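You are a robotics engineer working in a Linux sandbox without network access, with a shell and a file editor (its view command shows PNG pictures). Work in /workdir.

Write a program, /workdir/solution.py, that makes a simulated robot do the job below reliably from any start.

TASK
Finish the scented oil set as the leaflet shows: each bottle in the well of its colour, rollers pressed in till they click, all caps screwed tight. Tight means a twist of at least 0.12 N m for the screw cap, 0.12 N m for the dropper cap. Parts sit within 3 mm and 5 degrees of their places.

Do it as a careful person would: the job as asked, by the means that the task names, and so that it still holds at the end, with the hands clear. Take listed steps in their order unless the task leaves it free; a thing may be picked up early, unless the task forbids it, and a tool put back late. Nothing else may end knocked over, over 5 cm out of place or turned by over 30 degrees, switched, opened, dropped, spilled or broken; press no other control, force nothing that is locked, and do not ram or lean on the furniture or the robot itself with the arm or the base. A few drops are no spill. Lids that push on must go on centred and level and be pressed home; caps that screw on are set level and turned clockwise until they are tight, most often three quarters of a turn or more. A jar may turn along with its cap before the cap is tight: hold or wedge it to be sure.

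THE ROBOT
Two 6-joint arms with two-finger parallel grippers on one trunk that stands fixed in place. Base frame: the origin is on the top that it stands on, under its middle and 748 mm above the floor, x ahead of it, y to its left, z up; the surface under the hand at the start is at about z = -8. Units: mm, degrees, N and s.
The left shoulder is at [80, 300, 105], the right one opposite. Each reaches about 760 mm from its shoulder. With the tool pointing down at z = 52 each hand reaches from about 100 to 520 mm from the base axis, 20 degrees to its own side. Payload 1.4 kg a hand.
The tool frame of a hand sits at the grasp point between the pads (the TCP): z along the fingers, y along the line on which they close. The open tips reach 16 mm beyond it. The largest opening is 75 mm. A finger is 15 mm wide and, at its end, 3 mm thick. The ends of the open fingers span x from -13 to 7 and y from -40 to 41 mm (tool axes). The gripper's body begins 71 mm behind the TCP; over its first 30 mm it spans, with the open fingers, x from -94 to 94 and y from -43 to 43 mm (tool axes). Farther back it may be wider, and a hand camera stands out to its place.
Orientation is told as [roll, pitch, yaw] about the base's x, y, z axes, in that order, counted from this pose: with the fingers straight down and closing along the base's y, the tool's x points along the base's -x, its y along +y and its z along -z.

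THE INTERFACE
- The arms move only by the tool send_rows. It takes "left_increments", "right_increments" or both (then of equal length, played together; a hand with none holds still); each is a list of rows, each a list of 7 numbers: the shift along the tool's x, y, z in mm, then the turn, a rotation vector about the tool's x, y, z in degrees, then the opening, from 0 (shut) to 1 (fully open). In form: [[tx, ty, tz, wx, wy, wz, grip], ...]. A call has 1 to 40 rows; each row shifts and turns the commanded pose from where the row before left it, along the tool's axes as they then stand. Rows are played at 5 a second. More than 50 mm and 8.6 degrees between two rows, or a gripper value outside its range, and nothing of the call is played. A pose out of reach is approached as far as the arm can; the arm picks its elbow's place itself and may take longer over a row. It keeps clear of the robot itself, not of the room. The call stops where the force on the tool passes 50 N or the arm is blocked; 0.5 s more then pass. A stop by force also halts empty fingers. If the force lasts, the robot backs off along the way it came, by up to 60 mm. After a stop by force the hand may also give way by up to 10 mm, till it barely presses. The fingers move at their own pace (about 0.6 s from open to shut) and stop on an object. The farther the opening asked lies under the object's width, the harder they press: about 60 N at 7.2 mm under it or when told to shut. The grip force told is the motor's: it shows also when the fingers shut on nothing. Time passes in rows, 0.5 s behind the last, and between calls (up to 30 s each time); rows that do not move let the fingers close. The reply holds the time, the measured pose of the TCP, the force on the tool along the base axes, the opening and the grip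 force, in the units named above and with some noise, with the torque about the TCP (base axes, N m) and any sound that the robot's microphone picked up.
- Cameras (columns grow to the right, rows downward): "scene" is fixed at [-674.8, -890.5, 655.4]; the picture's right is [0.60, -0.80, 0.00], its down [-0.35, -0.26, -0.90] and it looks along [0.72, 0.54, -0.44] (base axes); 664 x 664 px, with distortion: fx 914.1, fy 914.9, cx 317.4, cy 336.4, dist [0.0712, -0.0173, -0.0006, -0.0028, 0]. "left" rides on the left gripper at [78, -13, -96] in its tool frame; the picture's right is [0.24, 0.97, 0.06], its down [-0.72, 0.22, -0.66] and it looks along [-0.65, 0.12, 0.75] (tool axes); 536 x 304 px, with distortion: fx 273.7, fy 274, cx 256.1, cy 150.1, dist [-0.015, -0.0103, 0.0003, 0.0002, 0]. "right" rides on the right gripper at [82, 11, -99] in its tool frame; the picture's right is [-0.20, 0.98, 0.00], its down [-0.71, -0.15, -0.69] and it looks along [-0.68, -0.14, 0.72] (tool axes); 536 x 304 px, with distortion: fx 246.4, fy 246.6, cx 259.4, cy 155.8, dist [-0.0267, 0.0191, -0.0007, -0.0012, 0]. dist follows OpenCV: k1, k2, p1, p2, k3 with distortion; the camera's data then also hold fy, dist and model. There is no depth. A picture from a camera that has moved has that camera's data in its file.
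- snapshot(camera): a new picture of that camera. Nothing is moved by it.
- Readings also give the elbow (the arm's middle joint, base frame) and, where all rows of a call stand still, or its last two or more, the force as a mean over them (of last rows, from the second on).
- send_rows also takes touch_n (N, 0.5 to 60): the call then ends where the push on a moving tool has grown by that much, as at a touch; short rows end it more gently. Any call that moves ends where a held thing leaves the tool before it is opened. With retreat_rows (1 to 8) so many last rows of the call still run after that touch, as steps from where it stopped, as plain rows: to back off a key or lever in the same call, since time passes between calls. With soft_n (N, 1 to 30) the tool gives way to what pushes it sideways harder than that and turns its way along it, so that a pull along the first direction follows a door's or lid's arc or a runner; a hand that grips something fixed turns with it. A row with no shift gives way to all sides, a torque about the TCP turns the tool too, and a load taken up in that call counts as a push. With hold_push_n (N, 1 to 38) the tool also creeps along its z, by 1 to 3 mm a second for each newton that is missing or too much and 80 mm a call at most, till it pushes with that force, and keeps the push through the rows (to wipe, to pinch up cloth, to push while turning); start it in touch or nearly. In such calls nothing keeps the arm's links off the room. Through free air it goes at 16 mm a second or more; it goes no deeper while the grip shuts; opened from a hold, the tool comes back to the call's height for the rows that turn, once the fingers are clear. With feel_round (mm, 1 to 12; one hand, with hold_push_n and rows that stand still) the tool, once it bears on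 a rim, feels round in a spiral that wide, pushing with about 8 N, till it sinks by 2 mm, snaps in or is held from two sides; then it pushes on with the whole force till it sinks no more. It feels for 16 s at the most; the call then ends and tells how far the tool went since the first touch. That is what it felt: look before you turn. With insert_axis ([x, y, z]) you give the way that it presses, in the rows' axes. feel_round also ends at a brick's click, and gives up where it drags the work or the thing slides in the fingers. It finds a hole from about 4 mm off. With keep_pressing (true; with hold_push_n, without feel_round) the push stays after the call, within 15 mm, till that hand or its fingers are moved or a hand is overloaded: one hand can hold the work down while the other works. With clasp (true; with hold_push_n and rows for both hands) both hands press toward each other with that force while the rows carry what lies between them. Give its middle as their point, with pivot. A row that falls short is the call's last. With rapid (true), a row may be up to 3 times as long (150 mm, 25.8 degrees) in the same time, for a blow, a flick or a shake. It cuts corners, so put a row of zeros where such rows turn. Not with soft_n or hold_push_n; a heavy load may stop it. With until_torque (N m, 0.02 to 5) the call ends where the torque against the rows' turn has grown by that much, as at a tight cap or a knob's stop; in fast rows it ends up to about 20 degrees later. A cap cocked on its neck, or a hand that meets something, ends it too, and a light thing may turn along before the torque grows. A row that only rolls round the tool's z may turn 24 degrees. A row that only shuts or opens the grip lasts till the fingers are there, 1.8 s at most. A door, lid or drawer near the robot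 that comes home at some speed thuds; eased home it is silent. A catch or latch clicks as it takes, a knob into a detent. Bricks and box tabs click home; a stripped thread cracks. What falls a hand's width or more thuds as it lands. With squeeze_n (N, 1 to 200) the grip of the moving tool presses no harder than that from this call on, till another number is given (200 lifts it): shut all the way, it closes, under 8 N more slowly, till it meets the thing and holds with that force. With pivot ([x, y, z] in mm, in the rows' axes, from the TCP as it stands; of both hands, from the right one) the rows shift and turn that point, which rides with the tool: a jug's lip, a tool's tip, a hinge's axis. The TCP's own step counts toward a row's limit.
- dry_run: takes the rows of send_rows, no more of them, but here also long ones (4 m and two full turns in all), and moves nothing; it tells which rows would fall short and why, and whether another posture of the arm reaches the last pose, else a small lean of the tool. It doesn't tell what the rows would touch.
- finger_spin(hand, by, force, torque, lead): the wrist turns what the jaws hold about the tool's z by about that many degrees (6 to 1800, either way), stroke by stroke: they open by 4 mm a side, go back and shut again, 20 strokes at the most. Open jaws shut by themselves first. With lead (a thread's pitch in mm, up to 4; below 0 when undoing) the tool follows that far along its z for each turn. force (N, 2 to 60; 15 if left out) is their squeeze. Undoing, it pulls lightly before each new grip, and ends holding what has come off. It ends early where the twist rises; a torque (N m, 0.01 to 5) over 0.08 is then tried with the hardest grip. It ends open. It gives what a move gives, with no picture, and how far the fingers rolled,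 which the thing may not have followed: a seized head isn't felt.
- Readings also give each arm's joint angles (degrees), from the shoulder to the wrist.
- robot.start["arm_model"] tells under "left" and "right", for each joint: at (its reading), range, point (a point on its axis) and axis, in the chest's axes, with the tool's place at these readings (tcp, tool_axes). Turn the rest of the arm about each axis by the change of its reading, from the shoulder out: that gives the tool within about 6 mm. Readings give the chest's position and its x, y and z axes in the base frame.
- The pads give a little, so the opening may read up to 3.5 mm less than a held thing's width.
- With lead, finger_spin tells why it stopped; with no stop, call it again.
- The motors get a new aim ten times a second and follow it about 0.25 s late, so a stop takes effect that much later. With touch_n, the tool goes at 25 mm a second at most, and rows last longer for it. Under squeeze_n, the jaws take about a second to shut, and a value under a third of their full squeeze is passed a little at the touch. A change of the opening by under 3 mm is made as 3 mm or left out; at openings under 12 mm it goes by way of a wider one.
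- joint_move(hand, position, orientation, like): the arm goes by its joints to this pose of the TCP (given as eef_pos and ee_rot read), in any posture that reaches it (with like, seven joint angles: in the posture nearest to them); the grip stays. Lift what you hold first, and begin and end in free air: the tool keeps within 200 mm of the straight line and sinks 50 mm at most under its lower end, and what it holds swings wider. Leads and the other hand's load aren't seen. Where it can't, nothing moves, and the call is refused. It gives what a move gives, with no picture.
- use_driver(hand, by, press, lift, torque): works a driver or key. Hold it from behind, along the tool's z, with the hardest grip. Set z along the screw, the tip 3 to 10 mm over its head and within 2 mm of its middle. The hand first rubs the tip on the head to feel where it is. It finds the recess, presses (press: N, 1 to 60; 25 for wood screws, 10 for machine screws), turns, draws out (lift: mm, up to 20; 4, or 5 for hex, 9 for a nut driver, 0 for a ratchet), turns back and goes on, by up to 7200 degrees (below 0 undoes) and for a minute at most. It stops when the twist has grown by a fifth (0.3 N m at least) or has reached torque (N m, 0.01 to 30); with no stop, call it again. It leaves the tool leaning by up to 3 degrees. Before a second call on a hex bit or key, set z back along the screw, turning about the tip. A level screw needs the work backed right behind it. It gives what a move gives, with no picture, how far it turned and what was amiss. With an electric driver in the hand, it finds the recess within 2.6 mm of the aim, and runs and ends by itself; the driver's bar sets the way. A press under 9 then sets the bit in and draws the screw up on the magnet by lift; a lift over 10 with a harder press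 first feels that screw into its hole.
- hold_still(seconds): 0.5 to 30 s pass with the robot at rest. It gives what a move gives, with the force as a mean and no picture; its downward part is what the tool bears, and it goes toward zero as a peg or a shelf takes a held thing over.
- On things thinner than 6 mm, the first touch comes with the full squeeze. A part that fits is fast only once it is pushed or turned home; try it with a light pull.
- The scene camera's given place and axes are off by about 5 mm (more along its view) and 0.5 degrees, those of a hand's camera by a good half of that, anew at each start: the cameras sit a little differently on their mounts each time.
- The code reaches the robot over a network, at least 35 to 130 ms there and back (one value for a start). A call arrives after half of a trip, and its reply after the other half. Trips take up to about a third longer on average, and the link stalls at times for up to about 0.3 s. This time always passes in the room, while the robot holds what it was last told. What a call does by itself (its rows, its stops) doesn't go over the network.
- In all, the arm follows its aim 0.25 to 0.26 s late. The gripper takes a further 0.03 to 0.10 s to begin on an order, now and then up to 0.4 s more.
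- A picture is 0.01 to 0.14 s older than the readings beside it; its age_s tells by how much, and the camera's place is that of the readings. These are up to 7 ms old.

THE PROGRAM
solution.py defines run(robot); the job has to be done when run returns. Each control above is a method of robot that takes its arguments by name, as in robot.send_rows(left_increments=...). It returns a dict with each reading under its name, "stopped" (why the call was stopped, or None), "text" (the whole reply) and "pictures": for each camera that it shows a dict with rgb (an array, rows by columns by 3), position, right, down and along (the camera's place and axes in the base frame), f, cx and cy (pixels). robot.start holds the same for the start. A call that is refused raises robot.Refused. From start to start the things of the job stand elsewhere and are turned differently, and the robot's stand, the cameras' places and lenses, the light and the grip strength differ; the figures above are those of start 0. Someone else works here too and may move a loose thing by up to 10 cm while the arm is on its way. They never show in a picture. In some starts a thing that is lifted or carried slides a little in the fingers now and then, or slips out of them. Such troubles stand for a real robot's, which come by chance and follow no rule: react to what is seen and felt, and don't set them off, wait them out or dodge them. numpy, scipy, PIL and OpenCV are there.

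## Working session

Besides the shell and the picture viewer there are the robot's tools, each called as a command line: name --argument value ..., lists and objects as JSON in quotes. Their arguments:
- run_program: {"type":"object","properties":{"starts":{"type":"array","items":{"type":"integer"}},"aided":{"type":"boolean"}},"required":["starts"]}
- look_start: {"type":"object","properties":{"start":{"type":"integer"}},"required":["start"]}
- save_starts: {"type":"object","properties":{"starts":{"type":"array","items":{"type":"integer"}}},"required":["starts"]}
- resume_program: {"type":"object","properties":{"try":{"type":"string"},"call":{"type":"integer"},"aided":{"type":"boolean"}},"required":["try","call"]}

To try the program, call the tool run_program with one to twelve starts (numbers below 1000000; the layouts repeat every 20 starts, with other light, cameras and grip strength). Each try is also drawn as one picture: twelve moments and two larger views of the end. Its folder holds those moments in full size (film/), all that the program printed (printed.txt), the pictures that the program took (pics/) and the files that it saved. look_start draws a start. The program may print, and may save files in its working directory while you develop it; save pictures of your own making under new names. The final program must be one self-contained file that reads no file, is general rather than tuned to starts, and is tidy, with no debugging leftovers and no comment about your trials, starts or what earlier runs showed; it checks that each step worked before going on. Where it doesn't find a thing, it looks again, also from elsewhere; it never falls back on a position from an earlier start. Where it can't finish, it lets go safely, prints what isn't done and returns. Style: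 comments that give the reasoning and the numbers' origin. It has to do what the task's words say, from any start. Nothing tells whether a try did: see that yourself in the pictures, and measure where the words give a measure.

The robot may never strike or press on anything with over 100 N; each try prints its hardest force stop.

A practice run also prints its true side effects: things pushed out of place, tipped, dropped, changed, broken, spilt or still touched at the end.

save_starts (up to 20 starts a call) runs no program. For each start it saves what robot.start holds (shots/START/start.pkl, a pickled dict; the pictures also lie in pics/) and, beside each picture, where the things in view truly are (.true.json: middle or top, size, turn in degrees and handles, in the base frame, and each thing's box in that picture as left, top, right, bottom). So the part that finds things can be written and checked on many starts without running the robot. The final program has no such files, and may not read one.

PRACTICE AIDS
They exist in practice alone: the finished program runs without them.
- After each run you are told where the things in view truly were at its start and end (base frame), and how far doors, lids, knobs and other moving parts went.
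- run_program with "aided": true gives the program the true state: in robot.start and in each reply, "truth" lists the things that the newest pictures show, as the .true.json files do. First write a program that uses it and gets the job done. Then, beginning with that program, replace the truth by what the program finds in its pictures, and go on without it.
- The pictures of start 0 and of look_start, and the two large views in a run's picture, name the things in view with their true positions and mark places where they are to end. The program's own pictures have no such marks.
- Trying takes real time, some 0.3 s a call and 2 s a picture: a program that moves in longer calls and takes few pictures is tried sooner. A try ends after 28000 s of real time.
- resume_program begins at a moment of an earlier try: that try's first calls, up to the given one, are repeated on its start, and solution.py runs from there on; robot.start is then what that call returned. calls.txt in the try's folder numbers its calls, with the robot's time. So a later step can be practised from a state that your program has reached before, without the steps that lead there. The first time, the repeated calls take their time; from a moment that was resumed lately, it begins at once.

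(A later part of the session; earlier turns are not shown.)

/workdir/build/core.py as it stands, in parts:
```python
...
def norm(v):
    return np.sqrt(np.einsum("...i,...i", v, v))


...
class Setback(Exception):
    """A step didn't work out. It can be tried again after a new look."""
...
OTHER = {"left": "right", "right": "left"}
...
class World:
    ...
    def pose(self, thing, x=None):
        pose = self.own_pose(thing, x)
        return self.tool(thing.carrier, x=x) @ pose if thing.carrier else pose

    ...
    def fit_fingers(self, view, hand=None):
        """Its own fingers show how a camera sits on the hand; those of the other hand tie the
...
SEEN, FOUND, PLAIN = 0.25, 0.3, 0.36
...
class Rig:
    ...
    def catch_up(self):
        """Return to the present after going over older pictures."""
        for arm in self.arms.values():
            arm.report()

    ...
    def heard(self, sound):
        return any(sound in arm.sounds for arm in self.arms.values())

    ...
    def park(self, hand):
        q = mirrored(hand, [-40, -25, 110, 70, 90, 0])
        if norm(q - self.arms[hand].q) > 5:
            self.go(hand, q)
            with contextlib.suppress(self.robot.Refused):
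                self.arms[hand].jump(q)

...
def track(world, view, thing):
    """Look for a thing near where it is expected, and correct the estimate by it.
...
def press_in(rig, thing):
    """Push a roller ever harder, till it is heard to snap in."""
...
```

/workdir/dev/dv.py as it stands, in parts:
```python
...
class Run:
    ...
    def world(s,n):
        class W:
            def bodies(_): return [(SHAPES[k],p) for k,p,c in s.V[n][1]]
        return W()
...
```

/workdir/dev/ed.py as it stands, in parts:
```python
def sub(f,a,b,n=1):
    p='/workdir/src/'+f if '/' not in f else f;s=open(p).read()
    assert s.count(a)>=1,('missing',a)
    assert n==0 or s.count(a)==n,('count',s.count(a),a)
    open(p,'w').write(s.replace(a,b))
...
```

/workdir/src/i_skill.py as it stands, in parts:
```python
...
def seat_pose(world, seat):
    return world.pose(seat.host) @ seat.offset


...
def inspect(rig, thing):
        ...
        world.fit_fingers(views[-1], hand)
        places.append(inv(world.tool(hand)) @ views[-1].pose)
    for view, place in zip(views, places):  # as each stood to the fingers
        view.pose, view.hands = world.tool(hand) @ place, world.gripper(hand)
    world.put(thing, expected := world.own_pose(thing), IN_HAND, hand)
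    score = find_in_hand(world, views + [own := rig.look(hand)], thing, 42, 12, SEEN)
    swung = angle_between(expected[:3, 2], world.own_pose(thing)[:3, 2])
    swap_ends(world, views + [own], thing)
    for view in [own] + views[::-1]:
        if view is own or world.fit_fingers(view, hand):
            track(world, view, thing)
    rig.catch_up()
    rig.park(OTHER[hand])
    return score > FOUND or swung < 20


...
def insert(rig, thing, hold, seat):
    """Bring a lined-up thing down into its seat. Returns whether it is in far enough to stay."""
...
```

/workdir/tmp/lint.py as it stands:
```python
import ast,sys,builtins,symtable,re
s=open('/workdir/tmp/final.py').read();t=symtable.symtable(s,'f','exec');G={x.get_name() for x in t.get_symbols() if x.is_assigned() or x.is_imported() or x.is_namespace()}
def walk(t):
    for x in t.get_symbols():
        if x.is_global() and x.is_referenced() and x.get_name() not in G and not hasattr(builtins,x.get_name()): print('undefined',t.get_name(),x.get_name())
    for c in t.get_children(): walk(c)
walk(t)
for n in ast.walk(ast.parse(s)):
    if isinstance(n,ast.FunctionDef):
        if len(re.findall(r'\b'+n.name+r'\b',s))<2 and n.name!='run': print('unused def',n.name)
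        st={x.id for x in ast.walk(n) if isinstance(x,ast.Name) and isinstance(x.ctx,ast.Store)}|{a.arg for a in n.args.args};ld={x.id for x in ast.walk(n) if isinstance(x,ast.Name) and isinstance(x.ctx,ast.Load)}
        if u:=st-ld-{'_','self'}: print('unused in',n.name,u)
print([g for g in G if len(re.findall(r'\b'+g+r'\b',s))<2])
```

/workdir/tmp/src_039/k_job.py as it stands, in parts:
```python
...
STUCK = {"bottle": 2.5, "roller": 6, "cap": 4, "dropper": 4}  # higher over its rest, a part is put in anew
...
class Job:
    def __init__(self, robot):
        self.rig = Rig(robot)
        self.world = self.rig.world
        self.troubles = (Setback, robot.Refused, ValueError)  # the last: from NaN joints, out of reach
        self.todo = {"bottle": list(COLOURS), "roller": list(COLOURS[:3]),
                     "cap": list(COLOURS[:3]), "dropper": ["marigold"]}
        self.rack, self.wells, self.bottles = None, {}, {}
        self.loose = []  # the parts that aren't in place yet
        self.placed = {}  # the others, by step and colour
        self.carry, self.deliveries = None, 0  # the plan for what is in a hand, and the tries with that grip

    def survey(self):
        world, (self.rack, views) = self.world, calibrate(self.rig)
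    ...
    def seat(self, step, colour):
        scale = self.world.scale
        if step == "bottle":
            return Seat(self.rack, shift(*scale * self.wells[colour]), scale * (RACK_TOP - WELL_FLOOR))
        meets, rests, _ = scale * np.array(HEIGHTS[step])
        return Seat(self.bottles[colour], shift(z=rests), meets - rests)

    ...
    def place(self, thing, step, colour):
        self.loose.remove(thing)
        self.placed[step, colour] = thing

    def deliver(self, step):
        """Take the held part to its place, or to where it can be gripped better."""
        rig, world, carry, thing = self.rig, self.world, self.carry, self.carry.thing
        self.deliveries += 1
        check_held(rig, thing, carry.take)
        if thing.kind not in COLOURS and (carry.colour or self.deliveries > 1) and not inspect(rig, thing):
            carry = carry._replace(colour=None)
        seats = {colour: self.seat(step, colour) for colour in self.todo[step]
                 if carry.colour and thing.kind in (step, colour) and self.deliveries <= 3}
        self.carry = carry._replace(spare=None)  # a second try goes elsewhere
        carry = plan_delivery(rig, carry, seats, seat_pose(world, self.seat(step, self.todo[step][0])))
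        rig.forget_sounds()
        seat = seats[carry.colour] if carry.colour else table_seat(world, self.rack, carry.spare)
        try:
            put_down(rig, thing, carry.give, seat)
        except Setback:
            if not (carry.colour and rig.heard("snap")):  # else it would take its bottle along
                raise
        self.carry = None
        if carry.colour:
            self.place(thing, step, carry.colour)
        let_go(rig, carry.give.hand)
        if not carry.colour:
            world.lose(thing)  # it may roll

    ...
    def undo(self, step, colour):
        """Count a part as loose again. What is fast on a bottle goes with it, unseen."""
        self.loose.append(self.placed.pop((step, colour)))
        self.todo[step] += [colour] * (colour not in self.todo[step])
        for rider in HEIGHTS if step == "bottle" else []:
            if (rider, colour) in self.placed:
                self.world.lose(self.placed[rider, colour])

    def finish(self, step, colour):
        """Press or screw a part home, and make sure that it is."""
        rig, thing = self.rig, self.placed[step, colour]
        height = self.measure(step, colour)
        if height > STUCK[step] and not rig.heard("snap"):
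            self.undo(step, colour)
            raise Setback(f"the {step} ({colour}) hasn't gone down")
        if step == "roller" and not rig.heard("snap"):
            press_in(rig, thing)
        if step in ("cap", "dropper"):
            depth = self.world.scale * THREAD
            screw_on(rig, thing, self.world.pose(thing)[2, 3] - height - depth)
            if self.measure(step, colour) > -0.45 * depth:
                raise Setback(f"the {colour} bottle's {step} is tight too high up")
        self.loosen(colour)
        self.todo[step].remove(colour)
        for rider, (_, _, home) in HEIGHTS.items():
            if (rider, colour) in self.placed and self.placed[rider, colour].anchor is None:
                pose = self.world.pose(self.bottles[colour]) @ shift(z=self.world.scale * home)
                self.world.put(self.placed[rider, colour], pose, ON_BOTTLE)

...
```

```bash
cd /workdir && cat tmp/qi.py | sed 's/^rows.sort.*/rows.sort(key=lambda r:max(r["tr"][1:]+[0]))/; s/if k<10 or .*: print/if k<22: print/' > tmp/qi2.py; python3 tmp/qi2.py '03[5-9]' 2>&1 | cut -c1-130 | head -70
```

```text
108
0 037/43 677 -1.1 0.16 0.22 [ -6. 8.25 -36. ] [0.31, 0.3, 0.19, 0.18] 0 down roller 4.58
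1 039/71 792 0.3 0.22 0.25 [ 0. 2.25 -27. ] [0.3, 0.23, 0.24, 0.31] 22 SETBACK the roller doesn't g
2 039/71 847 0.3 0.21 0.26 [ 0. 0. -9.] [0.27, 0.23, 0.29, 0.31] 13 down roller 1.82
3 037/47 441 -1.3 0.23 0.25 [ 2.25 -1.5 -3. ] [0.34, 0.32, 0.3, 0.31] 0 down roller 0.32
4 035/21 623 -0.9 0.24 0.24 [0. 0.75 3. ] [0.3, 0.33, 0.26, 0.3] 0 down roller 0.44
5 037/43 611 -1.1 0.21 0.26 [-0.75 0. 33. ] [0.33, 0.33, 0.22, 0.25] 0 SETBACK the left hand has me
6 037/43 625 -1.1 0.23 0.26 [ 2.25 1.5 -24. ] [0.34, 0.33, 0.2, 0.25] 0 SETBACK the left hand has me
7 037/40 639 -1.2 0.27 0.27 [-0. -0.75 0. ] [0.39, 0.31, 0.33, 0.34] 0 down roller 0.0
8 039/71 547 -1.3 0.32 0.32 [ 0. -1.5 -3. ] [0.43, 0.32, 0.31, 0.34] 22 SETBACK the roller doesn't g
9 036/26 509 -1.0 0.31 0.31 [ 0.75 -0.75 -3. ] [0.36, 0.31, 0.35, 0.33] 0 down roller -0.2
10 038/67 755 -1.1 0.23 0.32 [-3. 2.25 0. ] [0.38, 0.35, 0.33, 0.25] 0 down roller 1.95
11 038/70 755 -1.1 0.33 0.33 [ 0. -0. 3.] [0.43, 0.35, 0.34, 0.26] 0 down roller 3.05
12 038/75 556 -1.0 0.26 0.28 [-2.25 -5.25 18. ] [0.47, 0.35, 0.28, 0.25] 1 down roller -0.29
13 039/62 741 -0.8 0.26 0.27 [ 0.75 -1.5 -6. ] [0.35, 0.35, 0.29, 0.28] 0 down roller 0.1
14 037/40 756 -1.2 0.19 0.27 [-3.75 1.5 -3. ] [0.42, 0.36, 0.25, 0.26] 0 down roller 0.27
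15 037/49 614 -0.9 0.21 0.3 [-6. 3. -0.] [0.4, 0.36, 0.31, 0.36] 0 down roller 0.57
16 037/52 745 -0.3 0.27 0.27 [-1.5 0. -0. ] [0.34, 0.33, 0.37, 0.36] 22 SETBACK the roller doesn't g
17 037/52 816 -0.3 0.28 0.28 [-0.75 -0. 3. ] [0.35, 0.27, 0.37, 0.32] 22 SETBACK the roller doesn't g
18 039/65 721 -1.1 0.25 0.25 [-0.75 -1.5 3. ] [0.21, 0.37, 0.33, 0.37] 0 down roller 1.4
19 035/21 836 -1.0 0.26 0.26 [-0.75 -0.75 3. ] [0.3, 0.29, 0.38, 0.38] 0 down roller 0.92
20 035/39 683 -0.8 0.32 0.33 [ 0.75 -1.5 -6. ] [0.45, 0.32, 0.38, 0.31] 0 down roller 1.12
21 036/22 409 -0.7 0.32 0.32 [-0. -0.75 -0. ] [0.39, 0.34, 0.38, 0.33] 0 down roller 0.94
[-1.5   -1.3   -1.1   -1.    -0.7   -0.335  0.3  ]
```

```bash
cd /workdir && python3 - <<'E'
import sys;sys.path.insert(0,'dev')
from ed import *
sub('src/i_skill.py','''    for view in [own] + views[::-1]:
        if view is own or world.fit_fingers(view, hand):
            track(world, view, thing)
    rig.catch_up()
    rig.park(OTHER[hand])
    return score > FOUND or swung < 20
''','''    singly = [track(world, view, thing) or 0 for view in [own] + views[::-1]
              if view is own or world.fit_fingers(view, hand)]
    rig.catch_up()
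    rig.park(OTHER[hand])
    return score > FOUND or swung < 20 and max(singly) > PLAIN
''')
sub('src/k_job.py','''        self.carry, self.deliveries = None, 0  # the plan for what is in a hand, and the tries with that grip
''','''        self.carry, self.deliveries = None, 0  # the plan for what is in a hand, and the tries with that grip
        self.doubts = self.presses = 0  # since the last part was put in: unclear grips, and pushes on it
''')
sub('src/k_job.py','''        self.placed[step, colour] = thing

''','''        self.placed[step, colour] = thing
        self.doubts = self.presses = 0

''')
sub('src/k_job.py','''            carry = carry._replace(colour=None)
''','''            self.doubts += 1
            if self.doubts % 3:  # lay it down and grip it anew; but poor light may never show it better
                carry = carry._replace(colour=None)
''')
sub('src/k_job.py','''        if height > STUCK[step] and not rig.heard("snap"):
            self.undo(step, colour)
            raise Setback(f"the {step} ({colour}) hasn't gone down")
        if step == "roller" and not rig.heard("snap"):
            press_in(rig, thing)
''','''        aside = norm((self.world.pose(thing) - seat_pose(self.world, self.seat(step, colour)))[:2, 3])
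        cocked = step == "roller" and (aside > 2.5 or self.presses >= 2)  # 2.5 mm: it leans by over 10 degrees
        if (height > STUCK[step] or cocked) and not rig.heard("snap"):
            self.undo(step, colour)
            raise Setback(f"the {step} ({colour}) hasn't gone down")
        if step == "roller" and not rig.heard("snap"):
            self.presses += 1
            press_in(rig, thing)
''')
E
cat tmp/s_full.py; cat dev/go.py
```

```text
import sys;sys.path[:0]=['/workdir/build','/workdir/dev']
from go import *
CK=None
UNTIL=None
def run(robot):
    t=time.time();core.print=lambda *a:core.log('PRINT',*a)
    if CK: r,job=begin(robot,'/workdir/runs/'+CK)
    else: r=begin(robot);job=Job(r)
    job.troubles=(Setback,);ck,lg,S=core.checkpoint,core.log,[]
    def checkpoint(o,l):
        ck(o,l)
        if r.n>2300 or len(S)>6 or sum('was found' in s or 'no grip' in s for s in S) or UNTIL and UNTIL in l: raise End('cut')
    def log(*a):
        lg(*a)
        if a[0]=='SETBACK': S.append(str(a[1]))
    core.checkpoint,core.log=checkpoint,log
    try: job.work()
    except (Setback,End) as e: print(e)
    ck(job,'END');print({k:v for k,v in job.todo.items() if v},round(time.time()-t))
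"""Dev wrapper: recording, log file, checkpoints."""
import sys;sys.path[:0]=['/workdir/build','/workdir/dev']
from dv import *
import core
def begin(robot,ck=None):
    r=robot if isinstance(robot,Replay) else Rec(robot);t0=time.time();live=isinstance(r,Rec)
    f=open('log.txt' if live else '/workdir/tmp/log.txt','w')
    if live: shutil.copy('/workdir/build/core.py','core_used.txt')
    def log(*a): print(r.n,*[round(float(x),2) if isinstance(x,(float,np.floating)) else x for x in a],file=f,flush=True)
    def checkpoint(obj,label=''):
        log('CHECKPOINT',label,'real',round(time.time()-t0),'cpu',round(time.process_time()))
        if live: pickle.dump(obj,open(f'ck{r.n}.pkl','wb'))
    core.log,core.checkpoint=log,checkpoint
    if ck is None: return r
    job=pickle.load(open(ck,'rb'));rig=job.rig if hasattr(job,'rig') else job
    rig.robot=r
    for a in rig.arms.values():
        a.robot=r
        for k,v in dict(barred=[np.full(6,999.)],at_work=False,free_droop=a.droop).items(): a.__dict__.setdefault(k,v)
        if not hasattr(a,'lead_cov'): a.aim_known=True;a.friction=FRICTION.copy();a.lead_cov=np.diag([.09]*6+[.0016]*6);a.sounds=''
    rig.__dict__.setdefault('setbacks',0);rig.__dict__.setdefault('vain',collections.defaultdict(list));job.__dict__.setdefault('carry',None)
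    for t in rig.world.things: t.__dict__.setdefault('mishaps',{h:[] for h in SIDE})
    if live: open('from.txt','w').write(ck)
    return r,job
_look=Rig.look
def look(s,hand):
    v=_look(s,hand);v.n=s.robot.n;flush(s);s.__dict__['_v']=None;PEND[:]=[v,s.world];return v
PEND=[]
def flush(s=None):
    pass
def save_view(w,v):
    if os.path.exists('rec.pkl'):
        with open('views.pkl','ab') as f: pickle.dump((v.n,{k:x for k,x in v.__dict__.items() if k not in('rgb','edge_maps','tints')},[(t.kind,w.sized(w.pose(t)),t.carrier) for t in w.known()]),f)
_enter=World.enter
def enter(w,v):
    _enter(w,v)
    if hasattr(v,'n'): save_view(w,v)
def look(s,hand):
    v=_look(s,hand);v.n=s.robot.n;save_view(s.world,v);return v
Rig.look=look;World.enter=enter
```

```bash
cd /workdir && sed -i "s/job.__dict__.setdefault('carry',None)/job.__dict__.setdefault('carry',None);job.__dict__.setdefault('doubts',0);job.__dict__.setdefault('presses',0)/" dev/go.py && dev/use 039_start71/ck891 'JOB cap' && head -4 solution.py
```

```text
import sys;sys.path[:0]=['/workdir/build','/workdir/dev']
from go import *
CK='039_start71/ck891.pkl'
UNTIL='JOB cap'
```

resume_program --try "039_start71" --call 891 --aided true

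```text
start 71: the program ran to its end; ended at 1517 s after 38 calls; force stops 0; side effects: none; picture: runs/040_start71/film.png
truly, at the start (base frame, mm): lavender oil bottle middle [346.0, 248.0, 30.0], turned -150.0 degrees; rose oil bottle middle [183.0, 106.0, 30.0], turned -112.0 degrees; mint oil bottle middle [440.0, 162.0, 30.0], turned -85.0 degrees; marigold oil bottle middle [397.0, 414.0, 32.0], turned -177.0 degrees; roller insert middle [238.0, -26.0, 4.0], turned 109.0 degrees; screw cap middle [141.0, -58.0, 8.0], turned 67.0 degrees; roller insert middle [383.0, -51.0, 4.0], turned -165.0 degrees; screw cap middle [328.0, -85.0, 8.0], turned -110.0 degrees; roller insert middle [375.0, -142.0, 4.0], turned -119.0 degrees; screw cap middle [452.0, -21.0, 8.0], turned -170.0 degrees; dropper cap middle [185.0, 45.0, 9.0], turned 175.0 degrees; leaflet middle [642.0, 191.0, 133.0], turned -79.0 degrees; lavender jar middle [723.0, -386.0, 64.0], turned -15.0 degrees; camomile jar middle [562.0, 633.0, 66.0], turned -51.0 degrees; mint jar middle [779.0, -274.0, 66.0], turned -49.0 degrees
truly, at the end (base frame, mm): lavender oil bottle middle [312.0, 182.0, 36.0], turned -82.0 degrees; rose oil bottle middle [321.0, 125.0, 36.0], turned -82.0 degrees; mint oil bottle middle [330.0, 67.0, 36.0], turned -82.0 degrees; marigold oil bottle middle [338.0, 8.0, 38.0], turned 98.0 degrees; roller insert middle [330.0, 67.0, 72.0], turned 170.0 degrees; screw cap middle [141.0, -58.0, 8.0], turned 67.0 degrees; roller insert middle [321.0, 125.0, 72.0], turned -142.0 degrees; screw cap middle [328.0, -85.0, 8.0], turned -110.0 degrees; roller insert middle [312.0, 182.0, 72.0], turned -115.0 degrees; screw cap middle [452.0, -21.0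, 8.0], turned -170.0 degrees; dropper cap middle [185.0, 45.0, 9.0], turned 175.0 degrees; leaflet middle [642.0, 191.0, 133.0], turned -79.0 degrees
cut
{'cap': ['lavender', 'rose', 'mint'], 'dropper': ['marigold']} 40
```

```bash
cd /workdir && dev/lg2 040_start71 0 100 . 130 | head -50
```

```text
4 track left lavender [.39 .45 .76] 130 3 [-.29 -.05 .01 .04 -.06 .97]
4 track left roller [.27 .32 .74] 85 6 [1.29 -.55 -1.65 0. -0. 0.]
6 track left lavender [.49 .52 .88] 143 1 [-.04 -.11 -.02 0. -.03 .3]
6 track left roller [.31 .32 .94] 80 20 [-.48 -.62 -1.27 -0. 0. -0.]
8 measure roller lavender -2.87
8 stroke 41 left [4. 19. 18. 17. 17. 18. 19.]
11 track left roller [.2 .27 .58] 96 0 [0. -0. 0. 0. 0. -0.]
13 track left roller [.19 .19 .94] 96 0 [0. -0. 0. 0. 0. -0.]
15 track left roller [.19 .2 .92] 96 0 [0. -0. 0. 0. 0. -0.]
19 press 3.0 [-.01 -.24] 86.52 [-.2 1. 1.] 
20 press 6.0 [.08 -.75] 86.41 [.3 .4 3.9] 
21 press 9.0 [-.03 -1.08] 85.91 [.6 -.8 8.2] 
22 press 12.0 [-.32 -1.72] 85.71 [-.7 0. 11.4] 
23 press 15.0 [.07 -1.3] 85.48 [.5 -.1 14.] 
24 press 18.0 [.17 -1.3] 85.23 [.6 .8 17.5] 
25 press 21.0 [.27 -1.71] 85.03 [1.1 -.2 21.1] 
26 press 24.0 [1.22 -2.25] 84.83 [.1 -.6 23.8] 
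27 press 27.0 [1.89 -3.12] 83.78 [.6 -.2 25.1] 
28 press 3.0 [2.06 -2.91] 8.77 [-.3 .8 29.1] 
29 press 33.0 [2.37 -2.69] 8.28 [-.7 .4 3.3] 
30 press 36.0 [2.48 -2.73] 78.89 [-1.1 1.1 31.5] 
31 press 39.0 [2.26 -2.84] 77.07 [-.3 1.1 38.8] snap
32 press 39.0 [2.22 -3.14] 74.97 [-.2 .2 39.3] snap
33 press 23.4 [2.08 -2.73] 74.84 [-.3 2.4 25.1] snap
34 press 11.7 [.09 -1.24] 75.53 [-.5 1.4 15.5] snap
35 press .0 [1.24 -.26] 8.11 [-1.6 1.5 0.] snap
```

```bash
cd /workdir && sed -i "s/    job.troubles=(Setback,);/    job.presses=2;job.troubles=(Setback,);/" solution.py && grep -c presses solution.py
```

```text
1
```

resume_program --try "039_start71" --call 891 --aided true

```text
start 71: the program ran to its end; ended at 1572 s after 59 calls; force stops 0; side effects: none; picture: runs/041_start71/film.png
truly, at the start (base frame, mm): lavender oil bottle middle [346.0, 248.0, 30.0], turned -150.0 degrees; rose oil bottle middle [183.0, 106.0, 30.0], turned -112.0 degrees; mint oil bottle middle [440.0, 162.0, 30.0], turned -85.0 degrees; marigold oil bottle middle [397.0, 414.0, 32.0], turned -177.0 degrees; roller insert middle [238.0, -26.0, 4.0], turned 109.0 degrees; screw cap middle [141.0, -58.0, 8.0], turned 67.0 degrees; roller insert middle [383.0, -51.0, 4.0], turned -165.0 degrees; screw cap middle [328.0, -85.0, 8.0], turned -110.0 degrees; roller insert middle [375.0, -142.0, 4.0], turned -119.0 degrees; screw cap middle [452.0, -21.0, 8.0], turned -170.0 degrees; dropper cap middle [185.0, 45.0, 9.0], turned 175.0 degrees; leaflet middle [642.0, 191.0, 133.0], turned -79.0 degrees; lavender jar middle [723.0, -386.0, 64.0], turned -15.0 degrees; camomile jar middle [562.0, 633.0, 66.0], turned -51.0 degrees; mint jar middle [779.0, -274.0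, 66.0], turned -49.0 degrees
truly, at the end (base frame, mm): lavender oil bottle middle [313.0, 182.0, 36.0], turned -82.0 degrees; rose oil bottle middle [321.0, 125.0, 36.0], turned -82.0 degrees; mint oil bottle middle [330.0, 67.0, 36.0], turned -82.0 degrees; marigold oil bottle middle [338.0, 8.0, 38.0], turned 98.0 degrees; roller insert middle [330.0, 67.0, 72.0], turned 170.0 degrees; screw cap middle [141.0, -58.0, 8.0], turned 67.0 degrees; roller insert middle [321.0, 125.0, 72.0], turned -142.0 degrees; screw cap middle [328.0, -85.0, 8.0], turned -110.0 degrees; roller insert middle [313.0, 182.0, 72.0], turned -19.0 degrees; screw cap middle [452.0, -21.0, 8.0], turned -170.0 degrees; dropper cap middle [185.0, 45.0, 9.0], turned 175.0 degrees
cut
{'cap': ['lavender', 'rose', 'mint'], 'dropper': ['marigold']} 82
```

```bash
cd /workdir && dev/sm 041; dev/lg2 041_start71 0 100 'plan|SETB|grip|inhand|down|press' 130 | head -20; dev/lg2 039_start64 380 600 'plan|SETB|grip|deliver|down' 150; dev/lg2 039_start65 430 520 'plan|SETB|grip|deliver|down' 220
```

```text
041_start71 h2.2 8:!roller (lavender) hasn't gone down 8:rol>lav l-30 m12 h-1.4
8 SETBACK the roller (lavender) hasn't gone down
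8 plan roller [308. 183. 80.] 12.44 left lean -30 slack 11 w 14 6.46 6.46 1 lavender
19 gripped 13.3 14.36
28 inhand .19 .33 [2.25 -1.5 -33.]
35 inhand .38 .38 [-.75 1.5 -0.]
48 down roller -.46
390 down rose -1.73
401 plan marigold [252. 286. 31.] 11.93 right lean -46 slack 11 w 33 6.96 6.88 1 marigold
401 SETBACK out of the right arm's reach
409 plan marigold [252. 286. 31.] 11.81 right lean -46 slack 11 w 33 6.75 7.09 1 marigold
409 SETBACK out of the right arm's reach
417 plan marigold [252. 286. 31.] 12.07 left lean -30 slack 11 w 33 6.78 6.7 1 marigold
429 gripped 32.5 32.62
430 deliver [('marigold', 7)]
454 down marigold 1.03
465 plan roller [237. -42. 8.] 8.21 right lean 52 slack 11 w 15 3.23 5.71 6 mint
472 SETBACK the right hand has met something
485 plan roller [237. -42. 8.] 8.44 left lean -68 slack 11 w 15 3.19 6.79 6 rose
497 gripped 14.3 15.02
508 deliver [('lavender', 6), ('rose', 7), ('mint', 7)]
527 down roller -.57
567 plan roller [348. -113. 8.] 7.13 right lean 137 slack 7 w 21 6.31 6.04 18 [432. 34.]
572 SETBACK the roller isn't where it was
585 plan roller [387. -158. 7.] 7.25 right lean -90 slack 11 w 15 5.7 4.06 18 [426. 40.]
596 gripped 14.0 15.02
597 deliver 0 [426. 40.]
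446 plan roller [90. -447. 8.] 1.24 right lean 63 slack 11 w 15 4.96 5.15 2 lavender
457 SETBACK the right arm was stopped: right hand out of reach, approached as far as the arm can
471 plan roller [89. -447. 8.] 7.93 right lean 52 slack 11 w 15 3.05 5.49 2 lavender
478 SETBACK the right arm was stopped: right hand out of reach, approached as far as the arm can
492 plan roller [90. -446. 8.] 8.87 right lean 105 slack 11 w 15 6.0 5.59 13 [358. 68.]
502 gripped 14.3 15.09
503 deliver 0 [358. 68.]
520 down roller -2.17
```

```bash
cd /workdir && rm -rf tmp/src_042 && cp -r src tmp/src_042 && dev/final tmp/final.py && python3 tmp/lint.py; dev/final && df -h /workdir | tail -1
```

```text
2867 lines, longest 116
unused in table_maps {'total'}
unused in match_shading {'score'}
[]
2867 lines, longest 116
/dev/vda        252G   13G   69G  16% /
```

run_program --starts '[100,101,102,103,104,105,106,107,108,109]'

```text
start 100: the program ran to its end; ended at 2134 s after 1411 calls; force stops 0; side effects: none; picture: runs/042_start100/film.png
truly, at the start (base frame, mm): lavender oil bottle middle [445.0, -69.0, 25.0], turned -160.0 degrees; rose oil bottle middle [180.0, -6.0, 25.0], turned -168.0 degrees; mint oil bottle middle [222.0, 9.0, 25.0], turned -88.0 degrees; marigold oil bottle middle [388.0, 117.0, 27.0], turned -35.0 degrees; roller insert middle [193.0, -249.0, -1.0], turned 6.0 degrees; screw cap middle [122.0, -543.0, 3.0], turned 76.0 degrees; roller insert middle [416.0, -208.0, -1.0], turned -83.0 degrees; screw cap middle [310.0, -224.0, 3.0], turned -91.0 degrees; roller insert middle [221.0, -379.0, -1.0], turned -42.0 degrees; screw cap middle [203.0, -532.0, 3.0], turned -143.0 degrees; dropper cap middle [335.0, -338.0,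 4.0], turned -168.0 degrees; leaflet middle [561.0, -281.0, 133.0], turned -109.0 degrees; camomile jar middle [712.0, 309.0, 67.0], turned -70.0 degrees; mint jar middle [559.0, -597.0, 67.0], turned -170.0 degrees; lavender jar middle [423.0, -712.0, 62.0], turned -133.0 degrees
truly, at the end (base frame, mm): lavender oil bottle middle [297.0, -24.0, 31.0], turned -107.0 degrees; rose oil bottle middle [283.0, -81.0, 31.0], turned 163.0 degrees; mint oil bottle middle [269.0, -137.0, 31.0], turned -107.0 degrees; marigold oil bottle middle [254.0, -194.0, 33.0], turned -106.0 degrees; screw cap middle [297.0, -24.0, 67.0], turned -61.0 degrees; screw cap middle [269.0, -137.0, 67.0], turned 162.0 degrees; screw cap middle [283.0, -81.0, 67.0], turned -126.0 degrees; dropper cap middle [254.0, -194.0, 55.0], turned -128.0 degrees; lavender jar middle [423.0, -712.0, 62.0], turned -133.0 degrees; leaflet middle [561.0, -281.0, 133.0], turned -109.0 degrees; mint jar middle [559.0, -597.0, 67.0], turned -170.0 degrees
The set is finished.

start 101: the program ran to its end; ended at 2357 s after 1419 calls; force stops 0; side effects: none; picture: runs/042_start101/film.png
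truly, at the start (base frame, mm): lavender oil bottle middle [395.0, 20.0, 26.0], turned -30.0 degrees; rose oil bottle middle [107.0, 36.0, 26.0], turned -64.0 degrees; mint oil bottle middle [203.0, 186.0, 26.0], turned 46.0 degrees; marigold oil bottle middle [219.0, 346.0, 28.0], turned 151.0 degrees; roller insert middle [298.0, -158.0, -1.0], turned 56.0 degrees; screw cap middle [25.0, -171.0, 3.0], turned -101.0 degrees; roller insert middle [153.0, 35.0, -1.0], turned 47.0 degrees; screw cap middle [270.0, -230.0, 3.0], turned -120.0 degrees; roller insert middle [391.0, -259.0, -1.0], turned -84.0 degrees; screw cap middle [403.0, -78.0, 3.0], turned 57.0 degrees; mint jar middle [650.0, -415.0, 62.0], turned -107.0 degrees; leaflet middle [581.0, -50.0, 133.0], turned -98.0 degrees; camomile jar middle [681.0, 474.0, 62.0], turned -30.0 degrees
truly, at the end (base frame, mm): mint oil bottle middle [313.0, -17.0, 32.0], turned 175.0 degrees; marigold oil bottle middle [311.0, -78.0, 34.0], turned 85.0 degrees; screw cap middle [316.0, 44.0, 71.0], turned -138.0 degrees; screw cap middle [313.0, -17.0, 71.0], turned -53.0 degrees; dropper cap middle [311.0, -78.0, 57.0], turned -83.0 degrees
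Setback: no free way for the right arm
Setback: the cap doesn't go in
The set is finished.

start 102: the program ran to its end; ended at 2445 s after 1556 calls; force stops 0; side effects: none; picture: runs/042_start102/film.png
truly, at the start (base frame, mm): lavender oil bottle middle [334.0, 563.0, 26.0], turned -44.0 degrees; rose oil bottle middle [277.0, 344.0, 26.0], turned 138.0 degrees; mint oil bottle middle [286.0, 281.0, 26.0], turned -166.0 degrees; marigold oil bottle middle [415.0, 230.0, 28.0], turned -53.0 degrees; roller insert middle [121.0, -115.0, -1.0], turned -95.0 degrees; screw cap middle [283.0, 207.0, 3.0], turned 170.0 degrees; roller insert middle [456.0, 177.0, -1.0], turned 8.0 degrees; screw cap middle [137.0, 27.0, 3.0], turned -146.0 degrees; roller insert middle [214.0, 231.0, -1.0], turned 175.0 degrees; screw cap middle [432.0, -232.0, 3.0], turned -9.0 degrees; dropper cap middle [426.0, -68.0, 6.0], turned 25.0 degrees; lavender jar middle [594.0, -385.0, 58.0], turned -111.0 degrees; mint jar middle [665.0, -238.0, 65.0], turned -88.0 degrees; leaflet middle [687.0, 166.0, 136.0], turned -98.0 degrees
truly, at the end (base frame, mm): lavender oil bottle middle [366.0, 293.0, 32.0], turned -7.0 degrees; rose oil bottle middle [360.0, 234.0, 32.0], turned 174.0 degrees; mint oil bottle middle [354.0, 174.0, 32.0], turned 171.0 degrees; marigold oil bottle middle [348.0, 115.0, 34.0], turned -98.0 degrees; screw cap middle [360.0, 234.0, 69.0], turned -24.0 degrees; screw cap middle [354.0, 174.0, 69.0], turned 57.0 degrees; screw cap middle [366.0, 293.0, 69.0], turned 22.0 degrees; dropper cap middle [348.0, 115.0, 56.0], turned 29.0 degrees; lavender jar middle [594.0, -385.0, 58.0], turned -111.0 degrees
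Setback: the marigold doesn't go in
Setback: the roller isn't where it was
The set is finished.

start 103: the program ran to its end; ended at 2132 s after 1297 calls; force stops 0; side effects: none; picture: runs/042_start103/film.png
truly, at the start (base frame, mm): lavender oil bottle middle [404.0, 75.0, 30.0], turned -34.0 degrees; rose oil bottle middle [507.0, 371.0, 30.0], turned -45.0 degrees; mint oil bottle middle [284.0, 151.0, 30.0], turned -83.0 degrees; marigold oil bottle middle [195.0, 109.0, 32.0], turned -91.0 degrees; roller insert middle [431.0, -180.0, 4.0], turned 157.0 degrees; screw cap middle [422.0, -70.0, 8.0], turned -55.0 degrees; roller insert middle [513.0, 9.0, 4.0], turned 23.0 degrees; screw cap middle [233.0, -187.0, 8.0], turned 167.0 degrees; roller insert middle [252.0, 108.0, 4.0], turned -117.0 degrees; screw cap middle [232.0, 47.0, 8.0], turned -107.0 degrees; dropper cap middle [337.0, -124.0, 9.0], turned 139.0 degrees; mint jar middle [686.0, -288.0, 68.0], turned -154.0 degrees; lavender jar middle [642.0, -456.0, 60.0], turned -39.0 degrees; leaflet middle [649.0, 26.0, 128.0], turned -89.0 degrees
truly, at the end (base frame, mm): lavender oil bottle middle [345.0, 212.0, 36.0], turned -3.0 degrees; rose oil bottle middle [342.0, 154.0, 36.0], turned -5.0 degrees; mint oil bottle middle [340.0, 95.0, 36.0], turned -95.0 degrees; marigold oil bottle middle [337.0, 37.0, 38.0], turned -94.0 degrees; screw cap middle [342.0, 154.0, 72.0], turned 48.0 degrees; screw cap middle [345.0, 212.0, 72.0], turned 72.0 degrees; screw cap middle [340.0, 95.0, 72.0], turned 6.0 degrees; dropper cap middle [337.0, 37.0, 59.0], turned 55.0 degrees; lavender jar middle [642.0, -456.0, 60.0], turned -39.0 degrees
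The set is finished.

start 104: the program ran to its end; ended at 2645 s after 1570 calls; force stops 0; side effects: none; picture: runs/042_start104/film.png
truly, at the start (base frame, mm): lavender oil bottle middle [437.0, 23.0, 31.0], turned 21.0 degrees; rose oil bottle middle [342.0, 124.0, 31.0], turned 13.0 degrees; mint oil bottle middle [158.0, -18.0, 31.0], turned -41.0 degrees; marigold oil bottle middle [252.0, 286.0, 33.0], turned -78.0 degrees; roller insert middle [239.0, -41.0, 4.0], turned 31.0 degrees; screw cap middle [401.0, -280.0, 8.0], turned 154.0 degrees; roller insert middle [348.0, -115.0, 4.0], turned -98.0 degrees; screw cap middle [344.0, -206.0, 8.0], turned -59.0 degrees; roller insert middle [424.0, -212.0, 4.0], turned -165.0 degrees; screw cap middle [433.0, -144.0, 8.0], turned 144.0 degrees; dropper cap middle [401.0, -470.0, 9.0], turned -157.0 degrees; leaflet middle [598.0, -114.0, 119.0], turned -103.0 degrees; mint jar middle [630.0, -487.0, 72.0], turned -48.0 degrees; camomile jar middle [693.0, 372.0, 72.0], turned -21.0 degrees; lavender jar middle [574.0, -637.0, 63.0], turned -45.0 degrees
truly, at the end (base frame, mm): lavender oil bottle middle [302.0, 35.0, 37.0], turned 85.0 degrees; rose oil bottle middle [300.0, -26.0, 37.0], turned 85.0 degrees; marigold oil bottle middle [295.0, -148.0, 39.0], turned -94.0 degrees; screw cap middle [302.0, 35.0, 75.0], turned -55.0 degrees; screw cap middle [300.0, -26.0, 75.0], turned -35.0 degrees; screw cap middle [298.0, -87.0, 75.0], turned -97.0 degrees; dropper cap middle [295.0, -148.0, 62.0], turned -51.0 degrees; lavender jar middle [574.0, -637.0, 63.0], turned -45.0 degrees; mint jar middle [630.0, -487.0, 72.0], turned -48.0 degrees
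Setback: the marigold doesn't go in
Setback: the right hand has met something
Setback: the cap isn't where it was
The set is finished.

start 105: the program ran to its end; ended at 2459 s after 1539 calls; force stops 0; side effects: none; picture: runs/042_start105/film.png
truly, at the start (base frame, mm): lavender oil bottle middle [82.0, 125.0, 29.0], turned 166.0 degrees; rose oil bottle middle [167.0, 189.0, 29.0], turned -163.0 degrees; mint oil bottle middle [166.0, 32.0, 29.0], turned -67.0 degrees; marigold oil bottle middle [299.0, 151.0, 31.0], turned 115.0 degrees; roller insert middle [147.0, -155.0, 2.0], turned 68.0 degrees; screw cap middle [148.0, -206.0, 6.0], turned 143.0 degrees; roller insert middle [92.0, -447.0, 2.0], turned -30.0 degrees; screw cap middle [204.0, -377.0, 6.0], turned -100.0 degrees; roller insert middle [138.0, -87.0, 2.0], turned -105.0 degrees; screw cap middle [372.0, -311.0, 6.0], turned -54.0 degrees; dropper cap middle [328.0, -72.0, 7.0], turned 7.0 degrees; camomile jar middle [568.0, 393.0, 71.0], turned -110.0 degrees; leaflet middle [554.0, -126.0, 127.0], turned -99.0 degrees; mint jar middle [606.0, -473.0, 71.0], turned -70.0 degrees; lavender jar middle [544.0, -624.0, 60.0], turned -46.0 degrees
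truly, at the end (base frame, mm): lavender oil bottle middle [239.0, 8.0, 35.0], turned 176.0 degrees; rose oil bottle middle [238.0, -53.0, 35.0], turned -4.0 degrees; mint oil bottle middle [236.0, -115.0, 35.0], turned -93.0 degrees; marigold oil bottle middle [235.0, -176.0, 37.0], turned 86.0 degrees; screw cap middle [236.0, -115.0, 73.0], turned 101.0 degrees; screw cap middle [239.0, 8.0, 73.0], turned -165.0 degrees; screw cap middle [238.0, -53.0, 73.0], turned 90.0 degrees; dropper cap middle [235.0, -176.0, 60.0], turned 172.0 degrees; camomile jar middle [568.0, 393.0, 71.0], turned -110.0 degrees; lavender jar middle [544.0, -624.0, 60.0], turned -46.0 degrees; mint jar middle [606.0, -473.0, 71.0], turned -70.0 degrees
Setback: the right arm was stopped: right hand out of reach, approached as far as the arm can
Setback: the right arm was stopped: right hand out of reach, approached as far as the arm can
Setback: the right arm was stopped: right hand out of reach, approached as far as the arm can
Setback: the left arm was stopped: stopped in row 1 (left hand): the held thing left the tool; the commanded pose is now the measured one
The set is finished.

start 106: the program ran to its end; ended at 2505 s after 1569 calls; force stops 0; side effects: none; picture: runs/042_start106/film.png
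truly, at the start (base frame, mm): lavender oil bottle middle [232.0, 99.0, 27.0], turned 80.0 degrees; rose oil bottle middle [109.0, -16.0, 27.0], turned 26.0 degrees; mint oil bottle middle [101.0, 120.0, 27.0], turned -153.0 degrees; marigold oil bottle middle [356.0, -22.0, 29.0], turned -154.0 degrees; screw cap middle [187.0, -137.0, 5.0], turned 110.0 degrees; roller insert middle [230.0, -399.0, 0.0], turned -70.0 degrees; screw cap middle [229.0, -317.0, 5.0], turned 26.0 degrees; screw cap middle [332.0, -135.0, 5.0], turned -34.0 degrees; dropper cap middle [220.0, -185.0, 6.0], turned -99.0 degrees; leaflet middle [547.0, -174.0, 133.0], turned -89.0 degrees; camomile jar middle [656.0, 333.0, 70.0], turned -38.0 degrees; mint jar middle [618.0, -542.0, 70.0], turned -126.0 degrees
truly, at the end (base frame, mm): lavender oil bottle middle [292.0, -43.0, 33.0], turned 83.0 degrees; rose oil bottle middle [287.0, -104.0, 33.0], turned 83.0 degrees; mint oil bottle middle [282.0, -165.0, 33.0], turned 172.0 degrees; marigold oil bottle middle [276.0, -225.0, 35.0], turned 173.0 degrees; screw cap middle [292.0, -43.0, 71.0], turned 26.0 degrees; screw cap middle [282.0, -165.0, 71.0], turned -45.0 degrees; screw cap middle [287.0, -104.0, 71.0], turned -54.0 degrees; dropper cap middle [276.0, -225.0, 58.0], turned -5.0 degrees; leaflet middle [547.0, -174.0, 133.0], turned -89.0 degrees; mint jar middle [618.0, -542.0, 70.0], turned -126.0 degrees
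The set is finished.

start 107: the program ran to its end; ended at 2176 s after 1352 calls; force stops 0; side effects: none; picture: runs/042_start107/film.png
truly, at the start (base frame, mm): lavender oil bottle middle [201.0, 226.0, 24.0], turned 56.0 degrees; rose oil bottle middle [234.0, 368.0, 24.0], turned 57.0 degrees; mint oil bottle middle [372.0, 203.0, 24.0], turned -36.0 degrees; marigold oil bottle middle [77.0, 425.0, 25.0], turned -99.0 degrees; roller insert middle [353.0, 89.0, -1.0], turned -78.0 degrees; screw cap middle [153.0, 161.0, 2.0], turned 155.0 degrees; roller insert middle [226.0, -253.0, -1.0], turned 71.0 degrees; screw cap middle [258.0, -5.0, 2.0], turned -134.0 degrees; roller insert middle [428.0, 65.0, -1.0], turned -92.0 degrees; screw cap middle [471.0, -238.0, 2.0], turned 98.0 degrees; dropper cap middle [132.0, 90.0, 3.0], turned -158.0 degrees; leaflet middle [623.0, 119.0, 131.0], turned -78.0 degrees; lavender jar middle [673.0, -317.0, 53.0], turned -35.0 degrees; mint jar middle [754.0, -205.0, 68.0], turned -59.0 degrees; camomile jar middle [550.0, 680.0, 68.0], turned -52.0 degrees
truly, at the end (base frame, mm): lavender oil bottle middle [277.0, 241.0, 29.0], turned -172.0 degrees; rose oil bottle middle [287.0, 186.0, 29.0], turned 97.0 degrees; mint oil bottle middle [297.0, 130.0, 29.0], turned 8.0 degrees; marigold oil bottle middle [307.0, 74.0, 31.0], turned -81.0 degrees; screw cap middle [277.0, 241.0, 64.0], turned -90.0 degrees; screw cap middle [287.0, 186.0, 64.0], turned -21.0 degrees; screw cap middle [297.0, 130.0, 64.0], turned 50.0 degrees; dropper cap middle [307.0, 74.0, 52.0], turned -56.0 degrees; camomile jar middle [550.0, 680.0, 68.0], turned -52.0 degrees
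The set is finished.

start 108: the program ran to its end; ended at 2204 s after 1421 calls; force stops 0; side effects: none; picture: runs/042_start108/film.png
truly, at the start (base frame, mm): lavender oil bottle middle [345.0, 114.0, 31.0], turned 124.0 degrees; rose oil bottle middle [223.0, 205.0, 31.0], turned 55.0 degrees; mint oil bottle middle [219.0, -15.0, 31.0], turned -128.0 degrees; marigold oil bottle middle [340.0, 265.0, 33.0], turned 150.0 degrees; screw cap middle [519.0, -331.0, 10.0], turned 15.0 degrees; roller insert middle [388.0, -46.0, 6.0], turned -54.0 degrees; screw cap middle [431.0, -168.0, 10.0], turned -44.0 degrees; roller insert middle [401.0, -82.0, 6.0], turned -62.0 degrees; screw cap middle [479.0, -286.0, 10.0], turned 71.0 degrees; dropper cap middle [233.0, -318.0, 11.0], turned 120.0 degrees; leaflet middle [582.0, 49.0, 140.0], turned -80.0 degrees; camomile jar middle [525.0, 570.0, 73.0], turned -6.0 degrees; mint jar middle [716.0, -278.0, 73.0], turned -98.0 degrees; lavender jar middle [711.0, -460.0, 69.0], turned -13.0 degrees
truly, at the end (base frame, mm): lavender oil bottle middle [272.0, 97.0, 37.0], turned -169.0 degrees; rose oil bottle middle [284.0, 42.0, 37.0], turned 101.0 degrees; mint oil bottle middle [296.0, -13.0, 37.0], turned -170.0 degrees; marigold oil bottle middle [308.0, -68.0, 39.0], turned 101.0 degrees; screw cap middle [272.0, 97.0, 72.0], turned -35.0 degrees; screw cap middle [296.0, -13.0, 72.0], turned 21.0 degrees; screw cap middle [284.0, 42.0, 72.0], turned -146.0 degrees; dropper cap middle [308.0, -68.0, 60.0], turned -124.0 degrees; camomile jar middle [525.0, 570.0, 73.0], turned -6.0 degrees
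Setback: the roller didn't click
The set is finished.

start 109: the program ran to its end; ended at 2409 s after 1502 calls; force stops 0; side effects: none; picture: runs/042_start109/film.png
truly, at the start (base frame, mm): lavender oil bottle middle [489.0, 178.0, 35.0], turned -43.0 degrees; rose oil bottle middle [351.0, 298.0, 35.0], turned -166.0 degrees; mint oil bottle middle [474.0, 133.0, 35.0], turned 86.0 degrees; marigold oil bottle middle [621.0, 331.0, 38.0], turned -131.0 degrees; roller insert middle [358.0, -88.0, 8.0], turned -31.0 degrees; screw cap middle [396.0, 3.0, 12.0], turned -20.0 degrees; roller insert middle [182.0, 20.0, 8.0], turned -58.0 degrees; screw cap middle [255.0, 101.0, 12.0], turned -123.0 degrees; roller insert middle [400.0, 82.0, 8.0], turned -58.0 degrees; screw cap middle [123.0, -75.0, 12.0], turned -4.0 degrees; dropper cap middle [387.0, -293.0, 13.0], turned -128.0 degrees; mint jar middle [604.0, -403.0, 76.0], turned -153.0 degrees; lavender jar middle [620.0, -561.0, 67.0], turned -138.0 degrees; leaflet middle [655.0, -22.0, 141.0], turned -95.0 degrees
truly, at the end (base frame, mm): lavender oil bottle middle [370.0, 152.0, 42.0], turned -12.0 degrees; rose oil bottle middle [359.0, 89.0, 42.0], turned 168.0 degrees; mint oil bottle middle [348.0, 27.0, 42.0], turned 78.0 degrees; marigold oil bottle middle [337.0, -35.0, 44.0], turned -102.0 degrees; screw cap middle [348.0, 27.0, 81.0], turned -15.0 degrees; screw cap middle [370.0, 152.0, 81.0], turned -71.0 degrees; screw cap middle [359.0, 89.0, 81.0], turned -131.0 degrees; dropper cap middle [337.0, -35.0, 67.0], turned 8.0 degrees; mint jar middle [604.0, -403.0, 76.0], turned -153.0 degrees; lavender jar middle [620.0, -561.0, 67.0], turned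 -138.0 degrees
Setback: the roller isn't where it was
The set is finished.
```

View /workdir/runs/042_start101/film.png

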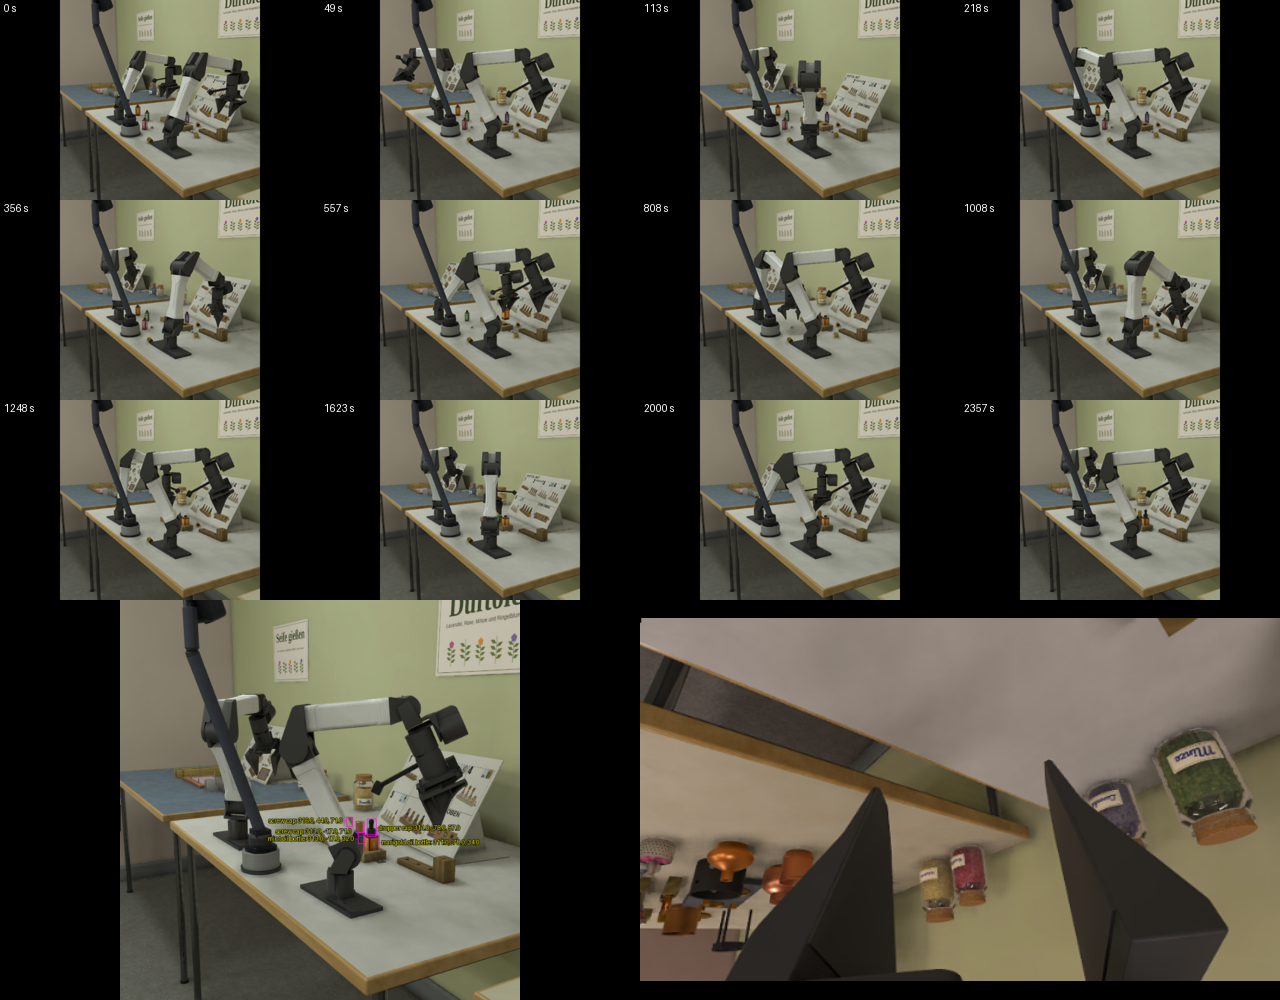

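```bash
cd /workdir; cp solution.py tmp/solution_042.py; ls runs/042_start101; head -c 600 runs/042_start101/calls.txt; echo; for d in runs/042_*; do echo $d $(grep -c -i snap $d/calls.txt) $(grep -i -o -E "thud|crack|clatter" $d/calls.txt | sort | uniq -c); done
```

```text
calls.txt
film
film.png
pics
printed.txt
solution.py
1 1.1 s joint_move
2 2.3 s joint_move
3 3.2 s send_rows
4 3.3 s snapshot
5 4.3 s send_rows
6 4.4 s snapshot
7 5.5 s send_rows
8 5.6 s snapshot
9 6.6 s send_rows
10 6.7 s snapshot
11 7.8 s send_rows
12 8.6 s send_rows
13 8.6 s snapshot
14 9.7 s send_rows
15 9.8 s snapshot
16 10.8 s send_rows
17 10.9 s snapshot
18 11.9 s send_rows
19 12.0 s snapshot
20 13.1 s send_rows
21 15.1 s send_rows
22 15.9 s joint_move
23 21.7 s send_rows
24 21.8 s snapshot
25 23.4 s send_rows
26 23.5 s snapshot
27 25.1 s send_rows
28 25.2 s snapshot
29 26.8 s send_rows
30 26.9 s snapshot
31 28.6 s send_rows
32 28.6 s sna
runs/042_start100 263
runs/042_start101 256
runs/042_start102 281
runs/042_start103 240
runs/042_start104 284
runs/042_start105 292
runs/042_start106 295
runs/042_start107 267
runs/042_start108 269
runs/042_start109 329
```

```bash
cd /workdir && cat > dev/ends <<'E'
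#!/usr/bin/env python3
"""ends RUN [k]: last hand pictures"""
import sys,glob,cv2,numpy as np,re
ims=[];k=int((sys.argv+['1'])[2])
for d in sorted(glob.glob('/workdir/runs/'+sys.argv[1]+'_start*')):
    f=sorted(glob.glob(d+'/pics/*.png')+glob.glob(d+'/pics/*.jpg'),key=lambda f:int(re.findall(r'\d+',f.split('/')[-1])[0]))[-k]
    im=cv2.imread(f);cv2.putText(im,d[-3:]+' '+f.split('/')[-1],(4,16),0,.5,(0,255,255));ims.append(cv2.resize(im,(536,304)))
ims+=[0*ims[0]]*(-len(ims)%3)
cv2.imwrite('/workdir/tmp/a.png',np.vstack([np.hstack(ims[i:i+3]) for i in range(0,len(ims),3)]))
E
chmod +x dev/ends; ls runs/042_start101/pics | wc -l; ls runs/042_start101/pics | tail -3; dev/ends 042
```

```text
518
950_right.png
952_right.json
952_right.png
```

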